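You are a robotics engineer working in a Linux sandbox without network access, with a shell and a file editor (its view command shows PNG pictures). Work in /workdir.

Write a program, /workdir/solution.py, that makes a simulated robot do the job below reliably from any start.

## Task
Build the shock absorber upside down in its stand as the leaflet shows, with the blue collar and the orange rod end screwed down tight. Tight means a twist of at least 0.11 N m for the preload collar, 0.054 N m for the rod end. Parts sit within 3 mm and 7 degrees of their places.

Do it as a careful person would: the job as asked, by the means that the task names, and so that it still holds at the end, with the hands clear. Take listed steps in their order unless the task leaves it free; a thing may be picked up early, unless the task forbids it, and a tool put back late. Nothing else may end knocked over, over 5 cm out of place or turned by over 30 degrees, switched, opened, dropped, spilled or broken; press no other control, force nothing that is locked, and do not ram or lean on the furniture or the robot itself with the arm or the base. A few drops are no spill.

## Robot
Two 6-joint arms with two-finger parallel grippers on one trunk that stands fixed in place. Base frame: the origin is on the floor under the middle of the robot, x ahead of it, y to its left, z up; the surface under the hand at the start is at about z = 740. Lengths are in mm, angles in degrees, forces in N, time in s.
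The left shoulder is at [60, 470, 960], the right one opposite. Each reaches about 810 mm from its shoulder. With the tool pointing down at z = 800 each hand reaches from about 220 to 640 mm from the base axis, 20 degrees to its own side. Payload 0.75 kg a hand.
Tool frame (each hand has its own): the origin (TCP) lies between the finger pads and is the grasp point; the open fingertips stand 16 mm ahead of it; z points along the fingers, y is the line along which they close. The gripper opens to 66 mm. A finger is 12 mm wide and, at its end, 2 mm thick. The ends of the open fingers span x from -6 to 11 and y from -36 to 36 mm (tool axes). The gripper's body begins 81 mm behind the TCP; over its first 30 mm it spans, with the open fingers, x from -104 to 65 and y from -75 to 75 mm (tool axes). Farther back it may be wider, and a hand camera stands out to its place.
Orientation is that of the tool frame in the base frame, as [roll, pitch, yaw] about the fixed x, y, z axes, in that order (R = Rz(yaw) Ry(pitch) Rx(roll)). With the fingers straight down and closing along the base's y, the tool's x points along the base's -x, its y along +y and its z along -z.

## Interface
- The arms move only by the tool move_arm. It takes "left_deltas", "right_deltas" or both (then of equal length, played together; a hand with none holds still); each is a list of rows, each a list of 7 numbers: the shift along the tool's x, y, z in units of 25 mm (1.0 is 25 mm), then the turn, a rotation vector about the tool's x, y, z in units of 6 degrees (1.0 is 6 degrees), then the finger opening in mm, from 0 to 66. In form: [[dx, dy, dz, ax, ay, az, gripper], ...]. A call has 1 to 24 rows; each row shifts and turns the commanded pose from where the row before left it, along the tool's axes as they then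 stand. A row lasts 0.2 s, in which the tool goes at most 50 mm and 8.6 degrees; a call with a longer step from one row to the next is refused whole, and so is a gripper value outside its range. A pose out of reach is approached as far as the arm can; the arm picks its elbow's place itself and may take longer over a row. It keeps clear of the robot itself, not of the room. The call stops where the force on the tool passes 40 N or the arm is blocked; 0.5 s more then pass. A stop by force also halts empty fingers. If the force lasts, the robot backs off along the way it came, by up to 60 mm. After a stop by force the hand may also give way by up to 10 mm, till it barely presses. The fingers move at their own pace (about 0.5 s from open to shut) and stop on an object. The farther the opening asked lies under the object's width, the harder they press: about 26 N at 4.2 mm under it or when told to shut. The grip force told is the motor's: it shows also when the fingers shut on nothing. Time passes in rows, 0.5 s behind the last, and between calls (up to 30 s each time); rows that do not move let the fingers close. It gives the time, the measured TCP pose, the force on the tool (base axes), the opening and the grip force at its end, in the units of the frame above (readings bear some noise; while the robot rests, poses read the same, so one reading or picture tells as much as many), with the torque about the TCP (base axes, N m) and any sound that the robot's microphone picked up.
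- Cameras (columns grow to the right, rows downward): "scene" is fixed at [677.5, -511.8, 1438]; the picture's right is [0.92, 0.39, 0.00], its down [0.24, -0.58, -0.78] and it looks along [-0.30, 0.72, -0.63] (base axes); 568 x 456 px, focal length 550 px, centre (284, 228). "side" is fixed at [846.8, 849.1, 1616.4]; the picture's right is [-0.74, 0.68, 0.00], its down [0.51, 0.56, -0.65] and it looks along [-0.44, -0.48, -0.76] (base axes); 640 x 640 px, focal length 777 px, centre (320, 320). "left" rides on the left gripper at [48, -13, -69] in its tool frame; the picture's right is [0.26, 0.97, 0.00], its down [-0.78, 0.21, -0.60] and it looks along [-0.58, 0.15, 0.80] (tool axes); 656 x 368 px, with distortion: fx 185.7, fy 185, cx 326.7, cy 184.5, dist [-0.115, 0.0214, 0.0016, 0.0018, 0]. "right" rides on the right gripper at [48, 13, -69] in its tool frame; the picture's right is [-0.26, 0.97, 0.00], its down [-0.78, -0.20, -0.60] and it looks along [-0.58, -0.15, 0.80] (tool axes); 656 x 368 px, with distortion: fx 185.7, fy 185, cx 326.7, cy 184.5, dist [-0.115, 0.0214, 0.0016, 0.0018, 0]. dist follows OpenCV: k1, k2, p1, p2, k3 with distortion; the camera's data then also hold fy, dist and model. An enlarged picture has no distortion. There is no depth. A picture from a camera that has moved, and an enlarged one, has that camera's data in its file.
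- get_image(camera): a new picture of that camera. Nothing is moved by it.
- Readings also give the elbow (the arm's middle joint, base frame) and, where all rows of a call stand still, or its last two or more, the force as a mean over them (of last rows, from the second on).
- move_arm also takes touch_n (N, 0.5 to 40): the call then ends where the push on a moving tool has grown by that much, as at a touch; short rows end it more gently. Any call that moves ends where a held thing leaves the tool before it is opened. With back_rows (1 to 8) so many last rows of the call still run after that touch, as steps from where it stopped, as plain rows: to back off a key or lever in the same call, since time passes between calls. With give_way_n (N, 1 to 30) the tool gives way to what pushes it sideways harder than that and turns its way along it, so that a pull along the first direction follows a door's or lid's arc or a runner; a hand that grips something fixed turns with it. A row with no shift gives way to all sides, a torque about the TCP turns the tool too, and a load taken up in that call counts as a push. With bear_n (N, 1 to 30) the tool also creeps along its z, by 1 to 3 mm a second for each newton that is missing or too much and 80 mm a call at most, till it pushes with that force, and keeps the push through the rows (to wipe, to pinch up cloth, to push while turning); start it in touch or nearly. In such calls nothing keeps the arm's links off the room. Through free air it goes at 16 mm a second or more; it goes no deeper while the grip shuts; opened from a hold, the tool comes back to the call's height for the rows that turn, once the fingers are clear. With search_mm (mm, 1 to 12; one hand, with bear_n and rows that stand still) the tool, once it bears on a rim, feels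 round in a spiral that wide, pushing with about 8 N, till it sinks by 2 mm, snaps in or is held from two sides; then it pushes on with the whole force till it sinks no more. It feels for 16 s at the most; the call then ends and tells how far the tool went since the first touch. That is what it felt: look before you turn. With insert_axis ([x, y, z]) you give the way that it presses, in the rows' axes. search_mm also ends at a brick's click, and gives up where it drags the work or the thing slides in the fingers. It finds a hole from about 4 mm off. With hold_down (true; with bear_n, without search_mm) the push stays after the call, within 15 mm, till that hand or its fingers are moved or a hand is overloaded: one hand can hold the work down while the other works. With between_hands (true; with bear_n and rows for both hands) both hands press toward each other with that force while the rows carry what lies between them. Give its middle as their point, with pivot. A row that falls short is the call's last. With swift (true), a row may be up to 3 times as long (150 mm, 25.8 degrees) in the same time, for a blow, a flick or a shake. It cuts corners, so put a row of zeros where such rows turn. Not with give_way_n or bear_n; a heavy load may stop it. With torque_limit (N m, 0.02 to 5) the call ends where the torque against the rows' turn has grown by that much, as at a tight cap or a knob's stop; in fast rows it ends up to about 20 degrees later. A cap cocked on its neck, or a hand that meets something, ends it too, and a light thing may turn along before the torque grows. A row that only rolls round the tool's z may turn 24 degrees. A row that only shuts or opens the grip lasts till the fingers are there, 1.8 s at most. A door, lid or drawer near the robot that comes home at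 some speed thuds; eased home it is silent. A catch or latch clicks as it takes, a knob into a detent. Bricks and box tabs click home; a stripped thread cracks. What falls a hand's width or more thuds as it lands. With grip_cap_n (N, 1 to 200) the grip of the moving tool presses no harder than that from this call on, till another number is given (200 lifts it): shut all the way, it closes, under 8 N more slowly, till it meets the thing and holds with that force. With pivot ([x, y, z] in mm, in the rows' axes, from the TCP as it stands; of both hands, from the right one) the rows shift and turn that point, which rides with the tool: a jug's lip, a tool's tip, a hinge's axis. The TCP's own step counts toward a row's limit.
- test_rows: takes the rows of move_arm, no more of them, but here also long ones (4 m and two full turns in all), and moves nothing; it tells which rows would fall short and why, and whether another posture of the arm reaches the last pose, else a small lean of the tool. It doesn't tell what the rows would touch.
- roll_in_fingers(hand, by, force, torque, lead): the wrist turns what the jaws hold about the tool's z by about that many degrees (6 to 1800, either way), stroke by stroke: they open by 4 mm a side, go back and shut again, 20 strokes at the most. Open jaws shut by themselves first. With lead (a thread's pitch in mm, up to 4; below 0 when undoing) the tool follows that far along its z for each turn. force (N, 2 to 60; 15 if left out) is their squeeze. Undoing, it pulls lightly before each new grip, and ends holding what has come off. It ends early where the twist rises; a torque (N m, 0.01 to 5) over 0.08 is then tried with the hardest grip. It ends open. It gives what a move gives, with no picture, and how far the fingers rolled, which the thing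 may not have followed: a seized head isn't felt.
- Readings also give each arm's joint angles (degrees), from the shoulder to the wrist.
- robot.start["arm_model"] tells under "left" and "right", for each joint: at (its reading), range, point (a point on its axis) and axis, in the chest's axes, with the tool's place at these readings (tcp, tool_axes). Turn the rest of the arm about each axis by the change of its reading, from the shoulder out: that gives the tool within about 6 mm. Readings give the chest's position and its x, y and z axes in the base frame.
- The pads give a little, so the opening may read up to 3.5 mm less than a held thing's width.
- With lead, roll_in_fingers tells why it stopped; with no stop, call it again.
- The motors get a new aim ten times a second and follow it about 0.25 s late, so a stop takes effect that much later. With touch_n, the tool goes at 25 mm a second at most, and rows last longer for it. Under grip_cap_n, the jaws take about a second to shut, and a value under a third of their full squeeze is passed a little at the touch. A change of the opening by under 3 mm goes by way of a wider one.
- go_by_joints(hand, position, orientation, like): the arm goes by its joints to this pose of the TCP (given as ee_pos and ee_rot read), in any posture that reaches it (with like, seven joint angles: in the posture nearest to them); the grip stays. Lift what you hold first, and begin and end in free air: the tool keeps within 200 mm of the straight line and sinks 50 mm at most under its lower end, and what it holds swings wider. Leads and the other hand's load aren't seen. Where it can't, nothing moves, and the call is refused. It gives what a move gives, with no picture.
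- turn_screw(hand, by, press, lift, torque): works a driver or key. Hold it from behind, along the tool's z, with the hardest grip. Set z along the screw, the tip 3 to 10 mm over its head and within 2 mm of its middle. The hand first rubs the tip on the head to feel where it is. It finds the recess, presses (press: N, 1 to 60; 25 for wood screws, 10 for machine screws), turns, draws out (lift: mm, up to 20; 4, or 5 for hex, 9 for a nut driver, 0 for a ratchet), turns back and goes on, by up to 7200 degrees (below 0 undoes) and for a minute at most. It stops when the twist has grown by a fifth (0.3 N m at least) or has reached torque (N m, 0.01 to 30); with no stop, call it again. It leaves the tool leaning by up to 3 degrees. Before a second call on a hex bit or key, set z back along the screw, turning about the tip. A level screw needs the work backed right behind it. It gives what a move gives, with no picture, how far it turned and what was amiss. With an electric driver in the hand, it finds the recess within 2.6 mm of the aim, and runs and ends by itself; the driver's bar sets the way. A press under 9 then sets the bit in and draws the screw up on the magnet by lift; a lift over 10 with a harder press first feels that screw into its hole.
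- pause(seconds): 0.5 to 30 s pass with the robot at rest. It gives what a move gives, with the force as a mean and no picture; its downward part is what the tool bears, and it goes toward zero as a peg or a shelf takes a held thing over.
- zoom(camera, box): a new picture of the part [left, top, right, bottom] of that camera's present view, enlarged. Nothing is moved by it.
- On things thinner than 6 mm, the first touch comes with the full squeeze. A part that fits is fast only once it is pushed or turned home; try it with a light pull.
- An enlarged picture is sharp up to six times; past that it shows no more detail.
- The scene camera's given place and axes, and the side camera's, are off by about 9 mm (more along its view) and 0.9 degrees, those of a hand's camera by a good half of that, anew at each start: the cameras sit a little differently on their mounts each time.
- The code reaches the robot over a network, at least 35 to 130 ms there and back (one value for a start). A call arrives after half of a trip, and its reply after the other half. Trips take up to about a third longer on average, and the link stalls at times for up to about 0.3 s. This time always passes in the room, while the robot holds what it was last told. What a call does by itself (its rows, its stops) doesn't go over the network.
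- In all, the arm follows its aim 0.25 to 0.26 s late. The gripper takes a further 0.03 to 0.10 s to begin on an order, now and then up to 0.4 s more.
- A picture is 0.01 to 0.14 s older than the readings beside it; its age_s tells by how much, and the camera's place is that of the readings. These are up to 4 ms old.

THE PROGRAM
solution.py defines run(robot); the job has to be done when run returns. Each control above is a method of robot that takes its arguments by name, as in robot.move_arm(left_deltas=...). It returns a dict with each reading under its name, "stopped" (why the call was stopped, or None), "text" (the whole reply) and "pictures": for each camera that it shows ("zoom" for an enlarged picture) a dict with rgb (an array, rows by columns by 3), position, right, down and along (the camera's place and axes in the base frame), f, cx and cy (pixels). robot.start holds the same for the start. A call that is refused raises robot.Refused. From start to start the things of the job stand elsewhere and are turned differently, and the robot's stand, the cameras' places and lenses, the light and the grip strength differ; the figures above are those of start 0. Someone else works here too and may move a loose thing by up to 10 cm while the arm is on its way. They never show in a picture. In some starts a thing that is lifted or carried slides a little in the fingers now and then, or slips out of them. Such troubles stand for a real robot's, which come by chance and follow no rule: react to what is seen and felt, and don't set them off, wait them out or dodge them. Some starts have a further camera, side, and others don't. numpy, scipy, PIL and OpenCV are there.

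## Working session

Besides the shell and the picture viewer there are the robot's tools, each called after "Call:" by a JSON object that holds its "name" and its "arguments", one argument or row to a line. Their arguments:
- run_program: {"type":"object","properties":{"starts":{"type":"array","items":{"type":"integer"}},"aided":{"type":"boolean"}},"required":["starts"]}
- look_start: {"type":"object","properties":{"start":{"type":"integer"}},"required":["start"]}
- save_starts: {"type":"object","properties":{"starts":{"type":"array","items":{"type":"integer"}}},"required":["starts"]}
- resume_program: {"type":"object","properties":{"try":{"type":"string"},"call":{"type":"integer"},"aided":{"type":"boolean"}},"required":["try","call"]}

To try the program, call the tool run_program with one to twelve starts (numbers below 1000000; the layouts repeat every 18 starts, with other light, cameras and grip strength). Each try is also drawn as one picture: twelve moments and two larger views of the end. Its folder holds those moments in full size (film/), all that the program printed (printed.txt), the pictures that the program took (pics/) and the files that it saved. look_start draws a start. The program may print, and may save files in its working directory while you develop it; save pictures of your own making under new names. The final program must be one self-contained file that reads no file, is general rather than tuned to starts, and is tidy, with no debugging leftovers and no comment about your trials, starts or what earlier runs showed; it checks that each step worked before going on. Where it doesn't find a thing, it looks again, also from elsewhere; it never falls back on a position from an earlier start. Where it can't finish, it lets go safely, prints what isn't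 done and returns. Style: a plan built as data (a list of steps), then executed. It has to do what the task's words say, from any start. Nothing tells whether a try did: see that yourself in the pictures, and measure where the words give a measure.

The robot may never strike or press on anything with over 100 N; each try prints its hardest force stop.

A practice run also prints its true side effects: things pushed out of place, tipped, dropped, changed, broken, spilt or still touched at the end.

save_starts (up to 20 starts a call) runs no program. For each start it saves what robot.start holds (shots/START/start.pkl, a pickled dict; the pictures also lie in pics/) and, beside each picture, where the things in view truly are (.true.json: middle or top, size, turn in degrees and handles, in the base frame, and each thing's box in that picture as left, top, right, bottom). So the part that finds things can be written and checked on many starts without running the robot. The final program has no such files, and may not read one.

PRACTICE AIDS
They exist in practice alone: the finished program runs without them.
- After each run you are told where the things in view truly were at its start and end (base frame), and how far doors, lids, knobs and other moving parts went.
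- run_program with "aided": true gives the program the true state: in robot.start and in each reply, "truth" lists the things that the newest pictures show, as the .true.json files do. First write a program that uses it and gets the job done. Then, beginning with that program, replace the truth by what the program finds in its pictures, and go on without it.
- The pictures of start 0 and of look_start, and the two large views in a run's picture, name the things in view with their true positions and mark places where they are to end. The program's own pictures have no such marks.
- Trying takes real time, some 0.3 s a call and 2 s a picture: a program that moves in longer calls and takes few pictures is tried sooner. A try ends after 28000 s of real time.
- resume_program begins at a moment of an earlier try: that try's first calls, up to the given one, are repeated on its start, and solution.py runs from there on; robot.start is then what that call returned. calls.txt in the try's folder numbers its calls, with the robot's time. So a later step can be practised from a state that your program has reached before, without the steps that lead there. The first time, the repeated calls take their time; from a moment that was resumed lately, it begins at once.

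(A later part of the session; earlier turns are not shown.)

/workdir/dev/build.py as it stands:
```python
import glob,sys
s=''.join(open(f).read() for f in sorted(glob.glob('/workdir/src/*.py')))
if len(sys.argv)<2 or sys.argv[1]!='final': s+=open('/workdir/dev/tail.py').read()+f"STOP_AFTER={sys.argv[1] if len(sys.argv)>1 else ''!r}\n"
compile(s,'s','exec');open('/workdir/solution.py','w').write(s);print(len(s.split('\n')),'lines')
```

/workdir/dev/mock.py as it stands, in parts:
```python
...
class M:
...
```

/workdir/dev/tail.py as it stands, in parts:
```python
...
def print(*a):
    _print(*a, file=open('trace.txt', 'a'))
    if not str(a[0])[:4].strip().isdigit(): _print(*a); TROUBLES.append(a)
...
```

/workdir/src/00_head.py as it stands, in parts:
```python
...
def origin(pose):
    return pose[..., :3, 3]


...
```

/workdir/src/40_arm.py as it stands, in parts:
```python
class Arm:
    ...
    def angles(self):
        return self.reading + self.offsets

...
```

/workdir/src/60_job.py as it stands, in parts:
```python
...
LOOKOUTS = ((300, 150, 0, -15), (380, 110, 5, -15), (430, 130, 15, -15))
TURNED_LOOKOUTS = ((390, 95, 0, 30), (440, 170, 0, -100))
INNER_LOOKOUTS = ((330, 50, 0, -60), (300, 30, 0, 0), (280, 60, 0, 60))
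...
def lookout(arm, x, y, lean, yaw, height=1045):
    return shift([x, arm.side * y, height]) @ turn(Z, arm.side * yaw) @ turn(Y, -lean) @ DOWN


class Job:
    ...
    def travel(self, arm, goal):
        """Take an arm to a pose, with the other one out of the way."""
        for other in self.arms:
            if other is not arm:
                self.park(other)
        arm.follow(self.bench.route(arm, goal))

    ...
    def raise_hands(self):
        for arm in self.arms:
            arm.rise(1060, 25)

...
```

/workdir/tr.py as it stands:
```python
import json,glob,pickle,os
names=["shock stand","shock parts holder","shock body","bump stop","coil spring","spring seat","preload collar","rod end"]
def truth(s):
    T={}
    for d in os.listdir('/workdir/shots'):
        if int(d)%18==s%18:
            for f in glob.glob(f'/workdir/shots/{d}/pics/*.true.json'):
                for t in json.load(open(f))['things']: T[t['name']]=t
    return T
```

```bash
cd /workdir/src; sed -n 330,700p 60_job.py
```

```text
        start, foot = arm.pose, origin(arm.load_pose)
        for height in (6, 12, 18) if kind is BODY else ():
            arm.nudge(foot, carry(start, foot) - carry(arm.pose, foot), (origin(arm.pose) - origin(start))[2] - height)
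        arm.move(arm.raised(start, origin(start)[2] + 35), 10)
        self.examine_load(arm)

    def set_down(self, arm):
        """Put the held part on a bare spot."""
        kind = arm.load
        for leeway in (5, 8, 14, 20, 30):
            grip = inverse(arm.load_pose)
            targets, costs = self.bench.resting_costs(arm, kind, backed(grip, np.c_[[0, 4, 12]]), 15)
            if np.isinf(costs.min()):
                targets, costs = self.bench.unloading_costs(arm)
            if np.isinf(costs.min()):
                break
            target = targets[(costs + [0, 10, 20]).min(1).argmin()]
            self.travel(arm, shift(Z * 30) @ target @ inverse(arm.load_pose))
            if self.examine_load(arm) > leeway:
                continue
            arm.move(shift(Z * 12) @ target @ inverse(arm.load_pose), 8)
            arm.lower(origin(arm.load_pose), shift(origin(target)), origin(target)[2] - 0.5, 3, 15)
            if origin(arm.pose @ arm.load_pose)[2] < origin(target)[2] + leeway:
                arm.release(14)
                self.bench.note(kind, levelled(target) if axis_of(target)[2] > 0.5 else target)
                arm.move(backed(arm.pose, 50), 12)
                return
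            self.bench.room = np.minimum(self.bench.room, norm(self.bench.CELLS - origin(target)) - 20)
            arm.rise(origin(arm.pose)[2] + 30)
        raise Trouble(f"the {kind.name} cannot be set down as it is held")

    def hover(self, arm):
        """Bring the held part over its place and measure both. Gives the turn in which it can go in, if any."""
        kind, bench = arm.load, self.bench
        for _ in range(4):
            targets, costs = bench.mounting_costs(arm, kind, inverse(arm.load_pose)[None])
            if np.isinf(costs.min()) or angle_between(axis_of(arm.load_pose), -Z) > HANDLING[kind].lean * 1.3 + 5:
                break
            target = targets[costs.argmin()]
            spin = inverse(bench.seated(kind)) @ target
            goal = hovering(target @ inverse(arm.load_pose), bench.way_in(kind) + 18)
            self.travel(arm, arm.raised(goal, 0))
            swung, moved = self.examine_load(arm), self.examine_stand(arm)
            if swung < 6 and moved < 15:
                return spin
        return None

    def insert(self, arm):
        """Lower the held part into its place and let go of it there; feel about for it if need be."""
        kind, handling, way_in = arm.load, HANDLING[arm.load], self.bench.way_in(arm.load)

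        def foot():
            return origin(inverse(self.bench.seated(kind)) @ arm.pose @ arm.load_pose)

        def lower(height, step, tolerance):
            line = shift(offset * unit(arm.pose[:3, 0] * [1, 1, 0])) @ self.bench.seated(kind)
            return arm.lower(origin(arm.load_pose), line, origin(line)[2] + height, step, tolerance)

        last_yaw = 0
        for offset, yaw in FEELING_FOR_SLOT if kind is BODY else FEELING_FOR_SHAFT:
            arm.load_pose, last_yaw = arm.load_pose @ turn(Z, yaw - last_yaw), yaw
            spin = self.hover(arm)
            if spin is None:
                break
            if kind is not BODY:
                self.examine_shaft(arm)
            entry = self.bench.seated(kind) @ shift(Z * (way_in + 12)) @ spin
            arm.move(arm.reaching(entry @ inverse(arm.load_pose)), 8)
            lower(way_in + 5, 4, 1.5)
            if self.examine_load(arm) < 6 and (foot()[2] > way_in or norm(foot()[:2]) < 2):
                if lower(way_in - 4, 2.5, 0.6) and lower(handling.thread + 6, 8, 2):
                    lower(handling.thread + 0.5, 3, 1.2)
                self.examine_load(arm)
            if foot()[2] < handling.caught and norm(foot()[:2]) < (4 if kind is BODY else 5.5) + abs(offset):
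                self.leave(arm)
                return
            arm.rise(origin(arm.pose)[2] + way_in + 14 - foot()[2])
        self.set_down(arm)
        raise Trouble(f"the {kind.name} does not go into its place")

    def leave(self, arm):
        """Let go of a part that is in its place; the rod end is first given a start on its thread."""
        kind = arm.load
        self.turned[kind] = 90 * (kind is ROD_END)
        if self.turned[kind]:
            arm.bear(7)
            arm.roll(self.turned[kind], 12)
        arm.bear(min(arm.push, 1))
        arm.release()
        arm.move(arm.reaching(backed(arm.pose, 30)), 10)
        arm.rise(OVER_SHOCK, 20)

    def come_down(self, kind):
        """Bring the builder's open fingers down over a part on the shock."""
        arm = self.bench.builder
        arm.opening = HANDLING[kind].opening()
        for _ in range(3):
            self.travel(arm, arm.raised(self.bench.stroke(kind)[0], OVER_SHOCK))
            if self.examine_stand(arm) < 8:
                arm.move(arm.reaching(backed(self.bench.stroke(kind)[0], 12)), 15)
                return
        raise Trouble("the stand does not stay put")

    def grip_mounted(self, kind, tool, spinning=False):
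        """Grip a part on the shock, with the hand turned like the pose tool.

        To be spun it has to lie on the hand's axis; the middle of the pads holds it better.
        """
        arm, handling = self.bench.builder, HANDLING[kind]
        arm.roll(arm.linkage.angles(tool)[5] - arm.angles[5], 22)
        self.examine_stand(arm)
        self.examine_mounted(arm, kind, [self.bench.height(kind)])
        tools = self.bench.rolling_costs(kind, self.places[kind])[0]
        goal = shift(origin(tools[0]) - origin(tool)) @ tool @ shift(-X * (0 if spinning else handling.pad_x))
        arm.settle(goal, handling.pad() * Z, 1.2)
        arm.grip(0)
        if not -3.8 < arm.gap - handling.width(inverse(self.places[kind]) @ arm.pose) < 1.2:
            raise Trouble(f"the fingers missed the {kind.name}")

    def pull_off(self, kind):
        """Take a part that does not sit right off the shock again."""
        arm = self.bench.builder
        self.come_down(kind)
        self.grip_mounted(kind, self.bench.stroke(kind)[0])
        arm.load, arm.load_pose = kind, inverse(arm.pose) @ self.places.pop(kind)
        self.bench.built = [part for part in self.bench.built if part is not kind]
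        arm.rise(OVER_SHOCK + HANDLING[kind].hold)

    # ---- the steps

    def position_stand(self):
        """Slide the stand a little if the builder lacks the reach or the room to screw where it is."""
        if not self.bench.stand_shift().any():
            return
        arm = self.take(STAND).arm
        try:
            arm.drag(self.bench.stand_shift())
        finally:
            place = levelled(arm.pose @ arm.load_pose)
            self.bench.slid += origin(place - levelled(self.places[STAND]))
            self.bench.note(STAND, place)
        arm.release(30)
        arm.move(arm.raised(backed(arm.pose, 80), 0), 12)
        self.examine_stand(arm)

    def mount(self, kind):
        """Bring a part to its place on the shock and see that it is there."""
        for _ in range(10):
            holding = [arm for arm in self.arms if arm.load is kind]
            if holding:
                self.insert(holding[0])
                continue
            if kind not in self.places or self.bench.over(STAND, kind.middle(self.places[kind]), -30):
                self.places.pop(kind, None)
                height = self.inspect(kind)
                if height is None:
                    self.survey(kind)
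                elif height > HANDLING[kind].thread + 4:
                    self.pull_off(kind)
                else:
                    self.bench.built.append(kind)
                    return
                continue
            grasp = self.take(kind)
            self.lift(grasp.arm)
            if not grasp.direct:
                self.set_down(grasp.arm)
        raise Trouble(f"the {kind.name} is still not in its place")

    def tighten(self, kind):
        """Screw a part tight. If its thread does not take, put it on anew, overturned if its ends look alike."""
        arm = self.bench.builder
        if kind not in self.bench.built:
            self.mount(kind)
        if not self.screw_down(kind):
            self.pull_off(kind)
            if kind.reversible:
                arm.load_pose = kind.overturned(arm.load_pose)
            self.set_down(arm)
            raise Trouble(f"the {kind.name} turns without getting tight")

    def screw_down(self, kind):
        """Turn a part on the shock, stroke by stroke. Gives whether it became tight.

        Once the thread is used up, less margin is asked for, since weak fingers slide first. A part that has
        dropped past the start of its thread gets no such benefit of the doubt.
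        """
        arm, handling = self.bench.builder, HANDLING[kind]
        self.come_down(kind)
        resisted, dropped = 0, False
        for _ in range(40):
            to_go = handling.winding() - self.turned.setdefault(kind, 0)
            if to_go < (-90 if dropped else -1080):
                break
            tool, length = self.bench.stroke(kind)
            length = length if to_go > 60 else min(length, 100)
            self.grip_mounted(kind, tool, length > 100)
            dropped |= not self.turned[kind] and self.bench.height(kind) < handling.thread / 3
            enough = handling.twist * (0.75 if to_go < 0 and not dropped else 1)
            first, across = arm.angles[5], 90 * round((yaw_of(self.places[kind]) - yaw_of(arm.pose)) / 90)
            self.run_down(arm, first + min(length, to_go - 50))
            resisted = resisted + 1 if self.pull_tight(arm, handling, first + length, enough) else 0
            self.turned[kind] += arm.angles[5] - first
            self.places[kind] = self.places[kind] @ turn(Z, yaw_of(arm.pose) + across - yaw_of(self.places[kind]))
            arm.bear(1)
            arm.grip(handling.opening())
            early = self.turned[kind] < handling.winding() - 150
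            if resisted >= (2 if early else 1):
                arm.rise(OVER_SHOCK, 15)
                return True
        return False

    def run_down(self, arm, last):
        """Turn a part briskly along the free stretch of its thread, up to the tool roll last."""
        arm.bear(6)
        while arm.angles[5] < last - 3:
            if arm.roll(min(110, last - arm.angles[5]), 16, torque_limit=0.15):
                return
            self.free_twists.append(arm.twist)

    def pull_tight(self, arm, handling, last, enough):
        """Turn a part gently up to the tool roll last, holding the stand down. Gives whether it became tight.

        Fingers that have slid on the part no longer tell its twist; they press less the next time.
        """
        yaw, start, twists = yaw_of(self.places[STAND]), arm.pose, [0]
        press = min(handling.press, self.firmest, arm.squeeze / 2)
        while arm.angles[5] < last - 3:
            arm.bear(max(arm.push, press))
            if norm(origin(arm.pose - start)) > 4.5 and (press > 8 or len(twists) > 6):
                self.firmest = max(8, press - 3.5)
                break
            arm.roll(min(3 if twists[-1] > 0.4 * handling.twist else 8, last - arm.angles[5]), 11)
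            twists.append(arm.twist - np.median(self.free_twists))
            if min(twists[-2:]) > enough or twists[-1] > enough + 0.1:
                return True
            if twists[-1] > 0.4 * handling.twist or len(twists) % 3 == 0:
                self.examine_stand(arm)
                if wrap(yaw - yaw_of(self.places[STAND])) > 5:
                    return True
        return False

    def look_over(self):
        height = self.inspect(ROD_END)
        if height is None or abs(height) > 7:
            raise Trouble("the rod end is not seen in its place")

    def recover(self):
        """After a trouble, open fingers that hold no loose part, and lift the hands clear."""
        for arm in self.arms:
            if arm.opening == 0 and (arm.load is STAND or not arm.holds()):
                arm.bear(min(arm.push, 2))
                arm.release(max(14, 40 - arm.gap))
            height = OVER_SHOCK + (HANDLING[arm.load].hold if arm.load else 0)
            if origin(arm.pose)[2] < height - 10:
                arm.rise(height, 12)


@dataclass(frozen=True)
class Step:
    what: str
    action: object
    arguments: tuple = ()
    tries: int = 8
    vital: bool = True


PLAN = [
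    Step("raise the hands", Job.raise_hands),
    Step("calibrate cameras and arms", Job.calibrate, tries=2),
    Step("find the things", Job.survey, tries=2),
    Step("bring the stand within reach", Job.position_stand, vital=False),
    Step("put the shock body into the stand", Job.mount, (BODY,)),
    Step("put the preload collar on", Job.mount, (COLLAR,)),
    Step("screw the preload collar tight", Job.tighten, (COLLAR,)),
    Step("put the bump stop on", Job.mount, (BUMP_STOP,)),
    Step("put the coil spring on", Job.mount, (SPRING,)),
    Step("put the spring seat on", Job.mount, (SEAT,)),
    Step("put the rod end on", Job.mount, (ROD_END,)),
    Step("screw the rod end tight", Job.tighten, (ROD_END,)),
    Step("look the finished shock over", Job.look_over, tries=2),
    Step("take the hands clear", Job.withdraw),
]
WIND_DOWN = [
    Step("put down what is held", Job.let_go, tries=2),
    Step("take the hands clear", Job.withdraw, tries=2),
]


def perform(robot, job, step):
    """Try a step until it works. Gives whether it did."""
    for attempt in range(step.tries + 1):
        try:
            if attempt:
                job.recover()
            if attempt < step.tries:
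                step.action(job, *step.arguments)
                return True
        except (Trouble, robot.Refused) as trouble:
            print(f"{step.what}: {trouble}")
    return False


def run(robot):
    job = Job(robot)
    for number, step in enumerate(PLAN):
        if not perform(robot, job, step) and step.vital:
            for last_step in WIND_DOWN:
                perform(robot, job, last_step)
            print("Not done: " + "; ".join(step.what for step in PLAN[number:]))
            return
    print("The shock absorber is built.")
```

```bash
cd /workdir/dev; export OMP_NUM_THREADS=1 OPENBLAS_NUM_THREADS=1; cat scene.py; cat > il.py <<'E'
from mock import *
J=Job(type('R',(),{'start':st})());m=M();m.J=J
for a in J.arms: a.robot=m
J.raise_hands()
for a in J.arms:
    for w in LOOKOUTS[::-1]+TURNED_LOOKOUTS+INNER_LOOKOUTS:
        r0=m.rows;g=lookout(a,*w);J.travel(a,g);print(a.hand,w,(origin(a.pose)-origin(g)).round(1),a.angles.round(),m.rows-r0,HI[-1])
for a in sorted(J.arms, key=lambda arm: abs(origin(arm.pose)[1])):
    for w in LOOKOUTS:
        r0=m.rows;g=lookout(a,*w);J.travel(a,g);print(a.hand,w,(origin(a.pose)-origin(g)).round(1),a.angles.round(),m.rows-r0,HI[-1])
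E
python il.py
```

```text
from lib import *
import tr
st=loadrun('023_start54')[0][2];st['pictures']={c:dict(p,rgb=cv2.imdecode(p['rgb'],1)) for c,p in st['pictures'].items()}
class R:
    start=st
    def get_image(s,camera): return st
LF={0:(343,601,-89),1:(421,516,-89),2:(442,505,-90),10:(393,585,-89),13:(400,423,-86)}
KN={STAND:'shock stand',HOLDER:'shock parts holder',LEAFLET:'leaflet'};KN.update({k:k.name for k in PARTS})
def desc(t):
    if not np.isfinite(t.cost): return 'inf'
    return f"{t.arm.hand[0]}{'' if t.direct else 'R'}{t.cost:.1f}(l{angle_between(axis_of(t.grip),-Z):.0f})"
def scene(s):
    T=tr.truth(s);B=Bench();A=[Arm(R(),h) for h in ('left','right')]
    for k,n in KN.items():
        t=T.get(n)
        if t is None and k is LEAFLET and s in LF: t=dict(centre=[*LF[s][:2],873],yaw=LF[s][2],tilt=0)
        if t is None: continue
        Rm=turn(Z,t['yaw'])
        if t['tilt']>80: Rm=turn(Z,{1:-8,8:88,11:85}[s])@turn(Y,90)
        B.places[k]=shift(np.array(t['centre'])+.3*Z)@Rm@shift(-Z*k.height/2)
    pts=[];room=np.minimum(B.CELLS[:,0]-min(t['centre'][0] for t in T.values())+30,100)
    for n,t in T.items():
        if n not in KN.values() and 'size' in t:
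            l=carry(inverse(shift(t['centre'])@turn(Z,t['yaw'])),B.CELLS)[:,:2];d=norm(np.maximum(abs(l)-np.array(t['size'][:2])/2,0));room=np.minimum(room,d);c=B.CELLS[d==0][::3];pts+=[c+12*Z]+([c+42*Z] if t['size'][2]>20 else [])
    B.clutter=np.vstack(pts+[np.zeros((0,3))]);B.room=room;out=[];t0=time.time();B.builder=A[0];J=Job(R());J.bench=B;J.places=B.places;J.arms=A
    d=A[0].distance(origin(B.places[STAND]))
    if HOLDER not in B.places: B.places[HOLDER]=levelled(B.places[BODY]@shift([50,-32,0]))
    for k in PARTS:
        if k in B.places: B.note(k,B.rested(k,B.places[k]) if not upright(B.places[k]) else B.places[k])
    return J,B,A
left (430, 130, 15, -15) [-0.  0.  0.] [-46. -59.  56.   8.  80. -31.] 61 -1
left (380, 110, 5, -15) [ 0.  0. -0.] [-50. -57.  51.   3.  91. -34.] 8 0
left (300, 150, 0, -15) [-0. -0.  0.] [-53. -71.  72.   0.  89. -38.] 13 2
left (390, 95, 0, 30) [ 0. -0.  0.] [-49. -48.  37.   0. 101. -79.] 26 5
left (440, 170, 0, -100) [-0. -0.  0.] [-38. -52.  44.   0.  98.  62.] 30 0
left (330, 50, 0, -60) [ 0. -0. -0.] [-57. -48.  37.   0. 101.   3.] 20 0
left (300, 30, 0, 0) [ 0. -0. -0.] [-61. -47.  36.   0. 101. -61.] 14 0
left (280, 60, 0, 60) [-0.  0. -0.] [ -62.  -57.   52.    0.   95. -122.] 19 1
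right (430, 130, 15, -15) [-0.  0. -0.] [ 46. -59.  56.  -8.  80.  31.] 93 2
right (380, 110, 5, -15) [ 0. -0. -0.] [ 50. -57.  51.  -3.  91.  34.] 8 0
right (300, 150, 0, -15) [-0. -0. -0.] [ 53. -71.  72.   0.  89.  38.] 13 2
right (390, 95, 0, 30) [ 0. -0. -0.] [ 49. -48.  37.   0. 101.  79.] 26 5
right (440, 170, 0, -100) [-0. -0.  0.] [ 38. -52.  44.   0.  98. -62.] 30 0
right (330, 50, 0, -60) [ 0.  0. -0.] [ 57. -48.  37.   0. 101.  -3.] 20 0
right (300, 30, 0, 0) [0. 0. 0.] [ 61. -47.  36.   0. 101.  61.] 14 0
right (280, 60, 0, 60) [-0. -0. -0.] [ 62. -57.  52.   0.  95. 122.] 19 1
right (300, 150, 0, -15) [-0. -0. -0.] [ 53. -71.  72.   0.  89.  38.] 27 2
right (380, 110, 5, -15) [ 0. -0. -0.] [ 50. -57.  51.  -3.  91.  34.] 13 2
right (430, 130, 15, -15) [-0. -0.  0.] [ 46. -59.  56.  -8.  80.  31.] 8 0
left (300, 150, 0, -15) [ 0.  0. -0.] [-53. -71.  72.   0.  89. -38.] 70 0
left (380, 110, 5, -15) [0. 0. 0.] [-50. -57.  51.   3.  91. -34.] 13 2
left (430, 130, 15, -15) [-0.  0.  0.] [-46. -59.  56.   8.  80. -31.] 8 0
```

```bash
cd /workdir/src; cat 40_arm.py
```

```text
class Arm:
    """One arm: its calibration, its camera, and its motion through the play of its soft joints."""

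    PLAY = np.array([0.15, 0.72, 0.38, 0.13, 0.17, 0.15])
    REACH = 597                 # from shoulder to wrist, with the elbow still a little bent
    HULL = np.vstack([np.linspace(*piece.corners[piece.edges.T], 6).reshape(-1, 3) for piece in gripper(45)])

    def __init__(self, robot, hand):
        self.robot, self.hand = robot, hand
        self.linkage = Linkage(robot.start, hand)
        self.side = np.sign(self.linkage.shoulder[1])
        self.lens = robot.start["pictures"][hand]
        self.told_mount = self.mount = inverse(read_pose(robot.start, hand)) @ camera_pose(self.lens)
        self.offsets = np.zeros(6)
        self.opening = 66.0
        self.load, self.load_pose = None, None
        self.snags = []         # tool poses that have given trouble
        self._read(robot.start)
        self.command, self.play = self.reading, np.zeros(6)

    def _read(self, reply):
        pose = read_pose(reply, self.hand)
        self.reading = self.linkage.angles(pose)
        self.gap = reply[self.hand + "_finger_gap"]
        self.squeeze = reply[self.hand + "_grasp_force"]
        self.push = reply[self.hand + "_contact_force"][2]
        self.twist = -float(np.dot(reply[self.hand + "_ft_torque"], axis_of(pose)))

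    @property
    def angles(self):
        return self.reading + self.offsets

    @property
    def pose(self):
        return self.linkage.pose(self.angles)

    def trim(self, rise):
        """Correct the calibration, the tool being so much higher than it was thought to be."""
        self.offsets = self.offsets + self.linkage.angles(shift(Z * rise) @ self.pose) - self.angles

    def distance(self, points):
        """How far points lie from the shoulder, seen from above."""
        return norm((points - self.linkage.shoulder)[..., :2])

    def trunk_gap(self, angles):
        """How far the hand stays from the zone round the robot's own platform, which it will not enter."""
        hull = carry(self.linkage.pose(angles - self.offsets), self.HULL)
        return np.maximum(hull[..., 0] - 188, hull[..., 2] - 848).min(-1)

    def strain(self, angles):
        """How awkward postures are; infinite for those that the arm cannot take."""
        q, poses = angles - self.offsets, self.linkage.pose(angles)
        spare = np.minimum(q - self.linkage.low, self.linkage.high - q).min(-1)
        _, _, elbow, forearm, wrist, roll = np.moveaxis(q, -1, 0)
        cost = 3 * ramp(elbow, 45, 22) ** 2 + 3 * ramp(wrist, 40, 15) ** 2 + (forearm / 50) ** 2 + (roll / 150) ** 2
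        cost += 3 * ramp(spare, 6, 2)
        for snag in self.snags:
            cost += 4 * (norm(origin(poses - snag)) < 50) * (norm(rotation_vector(poses @ inverse(snag))) < 25)
        return np.where((spare > 2) & (elbow > 15) & (wrist > 15) & (self.trunk_gap(angles) > 0), cost, np.inf)

    def stretch(self, poses):
        """The way from the shoulder to the wrist for tool poses."""
        return carry(poses, -Z * self.linkage.tool) - self.linkage.shoulder

    def raised(self, pose, height):
        """A pose lifted to a height, and drawn in as far as the arm's reach demands."""
        pose = shift(Z * max(0, height - origin(pose)[2])) @ pose
        stretch = self.stretch(pose)
        excess = norm(stretch[:2]) - np.sqrt(self.REACH ** 2 - stretch[2] ** 2)
        return shift(-unit(stretch * [1, 1, 0]) * max(0, excess)) @ pose

    def reaching(self, poses):
        """Upright tool poses, leant about the pads by the few degrees that the arm's reach may demand."""
        stretch = self.stretch(poses)
        lean = np.clip(np.degrees((norm(stretch) - self.REACH) / self.linkage.tool), 0, 6)
        return turned_about(poses, carry(poses, Z * PAD_Z), unit(np.cross(stretch, Z)) * lean[..., None])

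    def _send(self, commands, **options):
        """Play joint commands as rows. Gives the reason if the arm did not get to their end."""
        poses = self.linkage.pose(np.vstack([self.command, commands]))
        steps = inverse(poses[:-1]) @ poses[1:]
        rows = np.c_[origin(steps) / 25, rotation_vector(steps) / 6, np.full(len(steps), self.opening)].round(7)
        lag = self.command - self.reading
        for first in range(0, len(rows), 24):
            reply = self.robot.move_arm(**{self.hand + "_deltas": rows[first:first + 24].tolist()}, **options)
            self._read(reply)
            self.command = commands[min(first + 24, len(rows)) - 1]
            behind = norm(origin(self.linkage.pose(self.command) - read_pose(reply, self.hand)))
            if reply["stopped"] or "out of reach" in reply["text"] or behind > 45:
                self.command, self.play = self.reading, np.zeros(6)
                return reply["stopped"] or "it fell short"
        self.play = self.play + self.command - self.reading - lag
        return None

    def follow(self, path):
        """Move through joint angles, leading each joint by its play."""
        path = np.clip(path, self.linkage.low + self.offsets + 1, self.linkage.high + self.offsets - 1)
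        start, last, play, commands = self.angles, self.angles, self.play, []
        for angles in path:
            moving = abs(angles - last) > 0.04
            play = np.where(moving, np.sign(angles - last) * self.PLAY, play)
            last = np.where(moving, angles, last)
            commands.append(self.command + angles - start + play - self.play)
        stopped = self._send(commands + commands[-1:] * 2)
        if stopped:
            if self.holds() or not self.load:
                self.snags.append(self.linkage.pose(path[-1]))
            raise Trouble(f"the {self.hand} arm was stopped: {stopped}")
        short = abs(path[-1] - start)[:5].max() < 3
        self.play = np.clip(play + short * (path[-1] - self.angles), -self.PLAY, self.PLAY)

    def move(self, goal, step=25.0):
        """Move the tool straight to a pose."""
        start = self.pose
        rows = max(norm(origin(goal) - origin(start)) / step, norm(rotation_vector(goal @ inverse(start))) / 6)
        self.follow(self.linkage.angles(between(start, goal, np.linspace(0, 1, int(rows) + 2)[1:])))

    def rise(self, height, step=8.0):
        """Go straight up to a height; where the reach ends, lean a little and then draw in."""
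        start = self.pose
        lifts = np.linspace(0, max(0, height - origin(start)[2]), int(abs(height - origin(start)[2]) / step) + 2)[1:]
        self.follow(self.linkage.angles(np.array([self.raised(self.reaching(shift(Z * lift) @ start), 0)
                                                  for lift in lifts])))

    def nudge(self, point, sideways, down=0.0):
        """Shift a point of the tool a little. Gives how high it is left.

        Sideways it goes by the two joints with least play, unless both move it the same way.
        """
        angles = self.linkage.angles(shift(-down * Z) @ self.pose)
        fine = np.eye(6)[[0, 4]]
        rates = (carry(self.linkage.pose(angles + 0.1 * fine), point) - carry(self.linkage.pose(angles), point)) * 10
        if abs(np.cross(unit(rates[0]), rates[1])[2]) > 2:
            angles = angles + np.clip(np.linalg.solve(rates[:, :2].T, sideways[:2]), -1.5, 1.5) @ fine
        else:
            angles = self.linkage.angles(shift([*np.clip(sideways[:2], -6, 6), -down]) @ self.pose)
        self.follow(np.linspace(self.angles, angles, 3 + int(abs(down) / 4))[1:])
        return (carry(self.pose, point) - carry(self.linkage.pose(angles), point))[2]

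    def settle(self, goal, point, tolerance=1.0):
        """Correct until a point of the tool is where the pose goal has it."""
        for _ in range(8):
            error = carry(goal, point) - carry(self.pose, point)
            if self.push > 6.5:     # the fingertips have met what lies under them
                goal = shift(Z * max(0, 1.3 - error[2])) @ goal
                self.ease()
                self.move(goal, 4)
            elif abs(error[2]) > 1.2 * tolerance or norm(error[:2]) > 3 * tolerance:
                self.move(goal, 4)
            elif norm(error[:2]) > tolerance:
                self.nudge(point, error)
            else:
                return

    def lower(self, point, line, height, step, tolerance):
        """Lower a point of the tool along the z axis of the pose line. Gives whether it got to the height."""
        pressed, waited = 0.0, 0
        for _ in range(60):
            here = carry(self.pose, point)
            error = origin(line) + axis_of(line) * (here - origin(line))[2] / axis_of(line)[2] - here
            aside = norm(error) > tolerance and waited < (5 if pressed < 2 else 2)
            stalled = pressed > np.interp(self.push, [7, 8, 13], [8, 2, 0.5])
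            if stalled or (here[2] < height + 0.5 and not aside):
                break
            waited = waited + 1 if aside else 0
            down = 0.0 if aside else np.clip(here[2] - height, 1.2, step)
            pressed = max(0.0, pressed + self.nudge(point, error * (norm(error) > 0.4 * tolerance), down) - 0.1 * down)
        reached = carry(self.pose, point)[2] < height + 1.5
        self.ease()
        return reached

    def ease(self):
        """Take back the push that has built up while the tool was held up."""
        play = self.play
        self.bear(min(self.push, 2))
        self.play = play

    def drag(self, way):
        """Pull what the fingers hold along the bench, then take the strain off the arm."""
        goal, lag, play = shift(way) @ self.pose, self.command - self.reading, self.play
        for _ in range(6):
            if origin(goal - self.pose) @ unit(way) > 6:
                self.move(between(self.pose, goal, [0.7])[0], 4)
        self._send([self.reading + lag])
        self.play = play

    def bear(self, force):
        """Rest the tool on what is under it with so many N; each mm of aim adds about one."""
        for _ in range(4):
            missing = np.clip(force - self.push, -12, 8)
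            if abs(missing) < 2:
                break
            self._send([self.linkage.angles(shift(-missing * Z) @ self.linkage.pose(self.command))])

    def roll(self, angle, rate, **options):
        """Turn the tool about its own axis, by rate degrees a row."""
        shares = np.linspace(0, 1, int(abs(angle) / rate) + 2)[1:]
        return self._send(self.command + np.outer(shares, np.eye(6)[5] * angle), **options)

    def grip(self, opening):
        self.opening = float(np.clip(opening, 0, 66))
        self._send([self.command])

    def pinch(self, width):
        """Shut the fingers on a thing so wide, and anew if it has cocked between them."""
        self.grip(0)
        for _ in range(2):
            if self.gap > width - 0.75:
                self.grip(self.gap + 5)
                self.grip(0)

    def holds(self):
        """Whether the shut fingers stand as wide as their load is."""
        return self.load is not None and -3.8 < self.gap - HANDLING[self.load].width(inverse(self.load_pose)) < 1.2

    def blinds(self):
        return [(self.load.shape, self.pose @ self.load_pose)] if self.load else []

    def release(self, room=20.0):
        self.load = self.load_pose = None
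        self.grip(self.gap + room)

    def view(self, box):
        picture = self.robot.zoom(camera=self.hand, box=[int(edge) for edge in box])["pictures"]["zoom"]
        return View(picture, self.pose @ self.mount, [(fingers(self.gap), self.pose)])

    def find_mount(self):
        """Find the camera's true pose on the hand from the outlines of the fingers."""
        sights = []
        for opening in (24, 45, 66):
            self.grip(opening)
            view = self.view((207, 90, 447, 230))
            view.camera, view.blinds = np.eye(4), []
            sights.append((view, fingers(self.gap)))
        shifts = grid(range(-18, 19, 3), range(-18, 19, 3), range(-27, 28, 3))
        told = inverse(self.told_mount)
        likeness = sum(view.likeness(shape, told, shifts) for view, shape in sights)
        tools = [fit(sights, guess, np.array([8, 8, 8, 0.7, 0.7, 0.7]), guess, 3)
                 for guess in shift(shifts[np.argsort(-likeness)[:8]]) @ told]
        sure, tool = ranked((np.mean([view.agreement(shape, tool) for view, shape in sights]), tool)
                            for tool in tools)[0]
        self.mount = inverse(tool)
        return sure > 0.75

    def look(self, points, margin):
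        """A view that takes in these points and so many mm around them."""
        around = (np.reshape(points, (-1, 1, 3)) + margin * np.vstack([np.eye(3), -np.eye(3)])).reshape(-1, 3)
        local = carry(inverse(self.pose @ self.mount), around)
        flat = local[:, :2] / np.maximum(local[:, 2:], 0.4 * norm(local)[:, None])
        squared = (flat ** 2).sum(1, keepdims=True)
        bent = flat * (1 + self.lens["dist"][0] * squared + self.lens["dist"][1] * squared ** 2)
        pixels = bent * self.lens["f"] + [self.lens["cx"], self.lens["cy"]]
        size = np.array(self.lens["rgb"].shape[1::-1])
        low, high = np.clip([pixels.min(0), pixels.max(0)], 0, size)
        half = np.clip((high - low) / 2, 55, 170)
        middle = np.clip((low + high) / 2, half, size - half)
        return self.view(np.r_[middle - half, middle + half])


@dataclass
class Sighting:
    """A thing flat on the bench, as an arm with these joint readings saw it in its tool's frame."""

    arm: Arm
    kind: Kind
    sure: float
    reading: np.ndarray
    local: np.ndarray

    def pose(self, offsets=0):
        return self.arm.linkage.pose(self.reading + offsets) @ self.local


def credible(sightings):
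    """The sightings that roughly agree with the surest one of the same thing."""
    surest = {each.kind: each.pose() for each in sorted(sightings, key=lambda each: each.sure)}
    errors = [inverse(surest[each.kind]) @ each.pose() for each in sightings]
    return [each for each, error in zip(sightings, errors)
            if norm(origin(error)) < 100 and abs(wrap(yaw_of(error), 180)) < 25]


def calibrate(arms, sightings):
    """Set the arms' joint offsets so that all sightings show the things level, on the bench and in one place."""
    def residuals(x, scale):
        offsets = dict(zip(arms, x.reshape(-1, 6)))
        misfits = [x / 2.5]
        for kind in dict.fromkeys(each.kind for each in sightings):
            poses = np.array([each.pose(offsets[each.arm]) for each in sightings if each.kind is kind])
            free = np.c_[origin(poses)[:, :2], 2 * wrap(yaw_of(poses) - yaw_of(poses[0]), 180)]
            known = np.c_[(origin(poses)[:, 2] - TABLE) / 2, 1.5 * np.degrees(axis_of(poses)[:, :2])]
            misfits.append(2 * scale * softened(np.c_[free - free.mean(0), known], scale).ravel())
        return np.concatenate(misfits)

    x = np.concatenate([arm.offsets for arm in arms])
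    for scale in (30, 4, 1):
        x = least_squares(residuals, x, args=(scale,), max_nfev=15).x
    for arm, offsets in zip(arms, x.reshape(-1, 6)):
        arm.offsets = offsets
```

```bash
cd /workdir; cp -r src snap/src036; cd dev; python build.py; tail -3 ../solution.py
```

```text
2112 lines
FAKE = {}
TROUBLES = []; LIMIT = 4500; MOST = 8
STOP_AFTER=''
```

Call:
{"name": "run_program", "arguments": {
  "starts": [108,179,163,116,147,180,160,174,189,191,193,194],
  "aided": true
}}

```text
start 108: the program ran to its end; ended at 1178 s after 839 calls; force stops 0; side effects: none; picture: runs/036_start108/film.png
truly, at the start (base frame, mm): shock stand middle [352.0, 237.0, 755.0], turned 163.0 degrees; shock body middle [413.0, 45.0, 804.0], turned -90.0 degrees; bump stop middle [320.0, -178.0, 745.0], turned -29.0 degrees; coil spring middle [398.0, 115.0, 772.0], turned -135.0 degrees; spring seat middle [316.0, 12.0, 749.0], turned -116.0 degrees; preload collar middle [299.0, 150.0, 744.0], turned 94.0 degrees; rod end middle [458.0, -77.0, 753.0], turned 86.0 degrees; shock parts holder middle [381.0, -5.0, 751.0], turned -90.0 degrees; throttle lever middle [540.0, -71.0, 796.0], slid to -0.0 (shut -22.0, open 22.0); transmitter power switch middle [528.0, -108.0, 780.0], turned to -12.0 degrees (shut -12.0, open 12.0); steering wheel middle [546.0, -155.0, 789.0], turned to -0.0 degrees (shut -35.0, open 35.0); transmitter battery middle [563.0, -105.0, 786.0], turned -86.0 degrees; spare tailgate middle [543.0, 364.0, 745.0], turned -101.0 degrees; radio transmitter middle [557.0, -114.0, 788.0], turned -86.0 degrees; spare hood middle [561.0, 200.0, 744.0], turned -77.0 degrees; lamp board jig middle [535.0, 40.0, 749.0],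 turned -90.0 degrees
truly, at the end (base frame, mm): shock stand middle [351.0, 240.0, 755.0], turned 152.0 degrees; shock body middle [351.0, 240.0, 813.0], turned -32.0 degrees; bump stop middle [351.0, 240.0, 832.0], turned -38.0 degrees; coil spring middle [351.0, 241.0, 821.0], turned -138.0 degrees; spring seat middle [351.0, 240.0, 855.0], turned -157.0 degrees; preload collar middle [351.0, 240.0, 785.0], turned 100.0 degrees; rod end middle [351.0, 240.0, 875.0], turned -178.0 degrees; temperature dial middle [412.0, -452.0, 816.0], turned to 0.0 degrees (shut 0.0, open 240.0); leaflet middle [343.0, 601.0, 873.0], turned -89.0 degrees; soldering station middle [517.0, -450.0, 794.0], turned -90.0 degrees; sandpaper sheet middle [333.0, -446.0, 741.0], its own corners [[356.0, -394.0, 740.0], [277.0, -436.0, 740.0], [310.0, -498.0, 740.0], [389.0, -456.0, 740.0]], 100% lying open; left front truck wheel middle [254.0, -606.0, 793.0], turned to 0.0 degrees (shut 0.0, open 360.0); iron cord middle [484.0, -325.0, 748.0]; right front truck wheel middle [446.0, -606.0, 793.0], turned to 0.0 degrees (shut 0.0, open 360.0); spare tailgate middle [543.0, 364.0, 745.0], turned -101.0 degrees; soldering iron middle [602.0, -265.0, 788.0], turned -90.0 degrees
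truly, parts that move: throttle lever slides from -22 (shut) to 22 (open) mm: -0 at the start, -0 to -0 on the way, -0 at the end; transmitter power switch turns from -12 (shut) to 12 (open) degrees: -12 at the start, -12 to -12 on the way, -12 at the end; steering wheel turns from -35 (shut) to 35 (open) degrees: -0 at the start, -0 to -0 on the way, -0 at the end; temperature dial turns from 0 (shut) to 240 (open) degrees: 0 at the start, 0 to 0 on the way, 0 at the end; right tow shackle turns from 0 (shut) to 100 (open) degrees: 0 at the start, 0 to 0 on the way, 0 at the end; left tow shackle turns from 0 (shut) to 100 (open) degrees: 0 at the start, 0 to 0 on the way, 0 at the end; left front truck wheel turns from 0 (shut) to 360 (open) degrees: 0 at the start, 0 to 0 on the way, 0 at the end; right front truck wheel turns from 0 (shut) to 360 (open) degrees: 0 at the start, 0 to 0 on the way, 0 at the end
The shock absorber is built.

start 179: the program ran to its end; ended at 1004 s after 695 calls; force stops 0; side effects: none; picture: runs/036_start179/film.png
truly, at the start (base frame, mm): shock stand middle [346.0, 226.0, 755.0], turned -167.0 degrees; shock body middle [366.0, -10.0, 804.0], turned -83.0 degrees; bump stop middle [239.0, 42.0, 745.0], turned 61.0 degrees; coil spring middle [270.0, -205.0, 772.0], turned -144.0 degrees; spring seat middle [323.0, 75.0, 746.0], turned 89.0 degrees; preload collar middle [232.0, -50.0, 744.0], turned -9.0 degrees; rod end middle [398.0, 93.0, 753.0], turned -134.0 degrees; shock parts holder middle [341.0, -64.0, 751.0], turned -83.0 degrees; throttle lever middle [490.0, -121.0, 796.0], slid to -0.0 (shut -22.0, open 22.0); lamp board jig middle [485.0, -10.0, 749.0], turned -90.0 degrees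; transmitter power switch middle [478.0, -158.0, 780.0], turned to -12.0 degrees (shut -12.0, open 12.0); transmitter battery middle [513.0, -155.0, 786.0], turned -86.0 degrees; leaflet middle [286.0, 510.0, 873.0], turned -91.0 degrees; radio transmitter middle [507.0, -164.0, 788.0], turned -86.0 degrees; steering wheel middle [496.0, -205.0, 789.0], turned to -0.0 degrees (shut -35.0, open 35.0); lamp lead middle [550.0, -47.0, 744.0]
truly, at the end (base frame, mm): shock stand middle [367.0, 204.0, 755.0], turned -173.0 degrees; shock body middle [367.0, 204.0, 813.0], turned 4.0 degrees; bump stop middle [368.0, 204.0, 832.0], turned 23.0 degrees; coil spring middle [368.0, 203.0, 821.0], turned 125.0 degrees; spring seat middle [367.0, 204.0, 855.0], turned 95.0 degrees; preload collar middle [367.0, 204.0, 785.0], turned 137.0 degrees; rod end middle [367.0, 204.0, 875.0], turned -26.0 degrees; leaflet middle [286.0, 510.0, 873.0], turned -91.0 degrees; temperature dial middle [362.0, -502.0, 816.0], turned to 0.0 degrees (shut 0.0, open 240.0); left tow shackle middle [272.0, -560.0, 827.0], turned to 0.0 degrees (shut 0.0, open 100.0); right tow shackle middle [328.0, -560.0, 827.0], turned to 0.0 degrees (shut 0.0, open 100.0); soldering station middle [467.0, -499.0, 794.0], turned -90.0 degrees; sandpaper sheet middle [283.0, -496.0, 741.0], its own corners [[306.0, -444.0, 740.0], [227.0, -486.0, 740.0], [260.0, -548.0, 740.0], [339.0, -506.0, 740.0]], 100% lying open; tie rod middle [288.0, -623.0, 806.0], slid to 0.0 (shut -8.0, open 8.0); iron cord middle [434.0, -375.0, 748.0]; soldering iron middle [552.0, -315.0, 788.0], turned -90.0 degrees
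truly, parts that move: throttle lever slides from -22 (shut) to 22 (open) mm: -0 at the start, -0 to -0 on the way, -0 at the end; transmitter power switch turns from -12 (shut) to 12 (open) degrees: -12 at the start, -12 to -12 on the way, -12 at the end; steering wheel turns from -35 (shut) to 35 (open) degrees: -0 at the start, -0 to -0 on the way, -0 at the end; temperature dial turns from 0 (shut) to 240 (open) degrees: 0 at the start, 0 to 0 on the way, 0 at the end; right tow shackle turns from 0 (shut) to 100 (open) degrees: 0 at the start, 0 to 0 on the way, 0 at the end; left tow shackle turns from 0 (shut) to 100 (open) degrees: 0 at the start, 0 to 0 on the way, 0 at the end; soldering station switch turns from -12 (shut) to 12 (open) degrees: -12 at the start, -12 to -12 on the way, -12 at the end; tie rod slides from -8 (shut) to 8 (open) mm: 0 at the start, 0 to 0 on the way, 0 at the end
The shock absorber is built.

start 163: the program ran to its end; ended at 1135 s after 759 calls; force stops 0; side effects: none; picture: runs/036_start163/film.png
truly, at the start (base frame, mm): shock stand middle [459.0, 65.0, 755.0], turned 167.0 degrees; shock body middle [491.0, -60.0, 804.0], turned -93.0 degrees; bump stop middle [413.0, 170.0, 745.0], turned -108.0 degrees; coil spring middle [371.0, -17.0, 753.0], turned -98.0 degrees; spring seat middle [342.0, -277.0, 746.0], turned 93.0 degrees; preload collar middle [326.0, 4.0, 744.0], turned 166.0 degrees; rod end middle [430.0, -110.0, 759.0], turned -109.0 degrees; transmitter power switch middle [578.0, -208.0, 780.0], turned to -12.0 degrees (shut -12.0, open 12.0); throttle lever middle [590.0, -171.0, 796.0], slid to -0.0 (shut -22.0, open 22.0); steering wheel middle [596.0, -255.0, 789.0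], turned to -0.0 degrees (shut -35.0, open 35.0); transmitter battery middle [613.0, -205.0, 786.0], turned -86.0 degrees; shock parts holder middle [456.0, -108.0, 751.0], turned -93.0 degrees; radio transmitter middle [607.0, -214.0, 788.0], turned -86.0 degrees; soldering iron middle [652.0, -365.0, 788.0], turned -90.0 degrees; iron cord middle [534.0, -425.0, 748.0]; lamp board jig middle [585.0, -60.0, 749.0], turned -90.0 degrees
truly, at the end (base frame, mm): shock stand middle [459.0, 66.0, 755.0], turned 163.0 degrees; shock body middle [459.0, 66.0, 813.0], turned -20.0 degrees; bump stop middle [459.0, 66.0, 832.0], turned 138.0 degrees; coil spring middle [460.0, 66.0, 821.0], turned 179.0 degrees; spring seat middle [460.0, 66.0, 855.0], turned 81.0 degrees; preload collar middle [459.0, 66.0, 785.0], turned 173.0 degrees; rod end middle [459.0, 66.0, 875.0], turned 55.0 degrees; leaflet middle [421.0, 516.0, 873.0], turned -89.0 degrees; temperature dial middle [462.0, -552.0, 816.0], turned to 0.0 degrees (shut 0.0, open 240.0); soldering station switch middle [444.0, -504.0, 762.0], turned to -12.0 degrees (shut -12.0, open 12.0); sandpaper sheet middle [383.0, -546.0, 741.0], its own corners [[406.0, -494.0, 740.0], [327.0, -536.0, 740.0], [360.0, -598.0, 740.0], [439.0, -556.0, 740.0]], 100% lying open; soldering station middle [567.0, -550.0, 794.0], turned -90.0 degrees; iron cord middle [534.0, -425.0, 748.0]; left front truck wheel middle [304.0, -706.0, 793.0], turned to 0.0 degrees (shut 0.0, open 360.0); steering wheel middle [596.0, -255.0, 789.0], turned to -0.0 degrees (shut -35.0, open 35.0)
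truly, parts that move: transmitter power switch turns from -12 (shut) to 12 (open) degrees: -12 at the start, -12 to -12 on the way, -12 at the end; throttle lever slides from -22 (shut) to 22 (open) mm: -0 at the start, -0 to -0 on the way, -0 at the end; steering wheel turns from -35 (shut) to 35 (open) degrees: -0 at the start, -0 to -0 on the way, -0 at the end; temperature dial turns from 0 (shut) to 240 (open) degrees: 0 at the start, 0 to 0 on the way, 0 at the end; left tow shackle turns from 0 (shut) to 100 (open) degrees: 0 at the start, 0 to 0 on the way, 0 at the end; right tow shackle turns from 0 (shut) to 100 (open) degrees: 0 at the start, 0 to 0 on the way, 0 at the end; soldering station switch turns from -12 (shut) to 12 (open) degrees: -12 at the start, -12 to -12 on the way, -12 at the end; left steering knuckle turns from -14 (shut) to 14 (open) degrees: 0 at the start, 0 to 0 on the way, 0 at the end
The shock absorber is built.

start 116: the program ran to its end; ended at 1175 s after 740 calls; force stops 0; side effects: none; picture: runs/036_start116/film.png
truly, at the start (base frame, mm): shock stand middle [436.0, 225.0, 755.0], turned -62.0 degrees; shock body middle [471.0, -16.0, 804.0], turned -90.0 degrees; bump stop middle [452.0, 33.0, 746.0], turned -2.0 degrees; coil spring middle [502.0, 88.0, 772.0], turned 104.0 degrees; spring seat middle [323.0, -188.0, 746.0], turned -121.0 degrees; preload collar middle [468.0, -276.0, 744.0], turned -143.0 degrees; rod end middle [360.0, -82.0, 753.0], turned -108.0 degrees; shock parts holder middle [439.0, -66.0, 751.0], turned -90.0 degrees; spare tailgate middle [593.0, 314.0, 745.0], turned -101.0 degrees; throttle lever middle [590.0, -121.0, 796.0], slid to -0.0 (shut -22.0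, open 22.0); spare hood middle [611.0, 151.0, 744.0], turned -77.0 degrees; leaflet middle [408.0, 565.0, 873.0], turned -93.0 degrees; transmitter power switch middle [578.0, -158.0, 780.0], turned to -12.0 degrees (shut -12.0, open 12.0); lamp board jig middle [585.0, -10.0, 749.0], turned -90.0 degrees; steering wheel middle [596.0, -205.0, 789.0], turned to -0.0 degrees (shut -35.0, open 35.0); transmitter battery middle [613.0, -155.0, 786.0], turned -86.0 degrees
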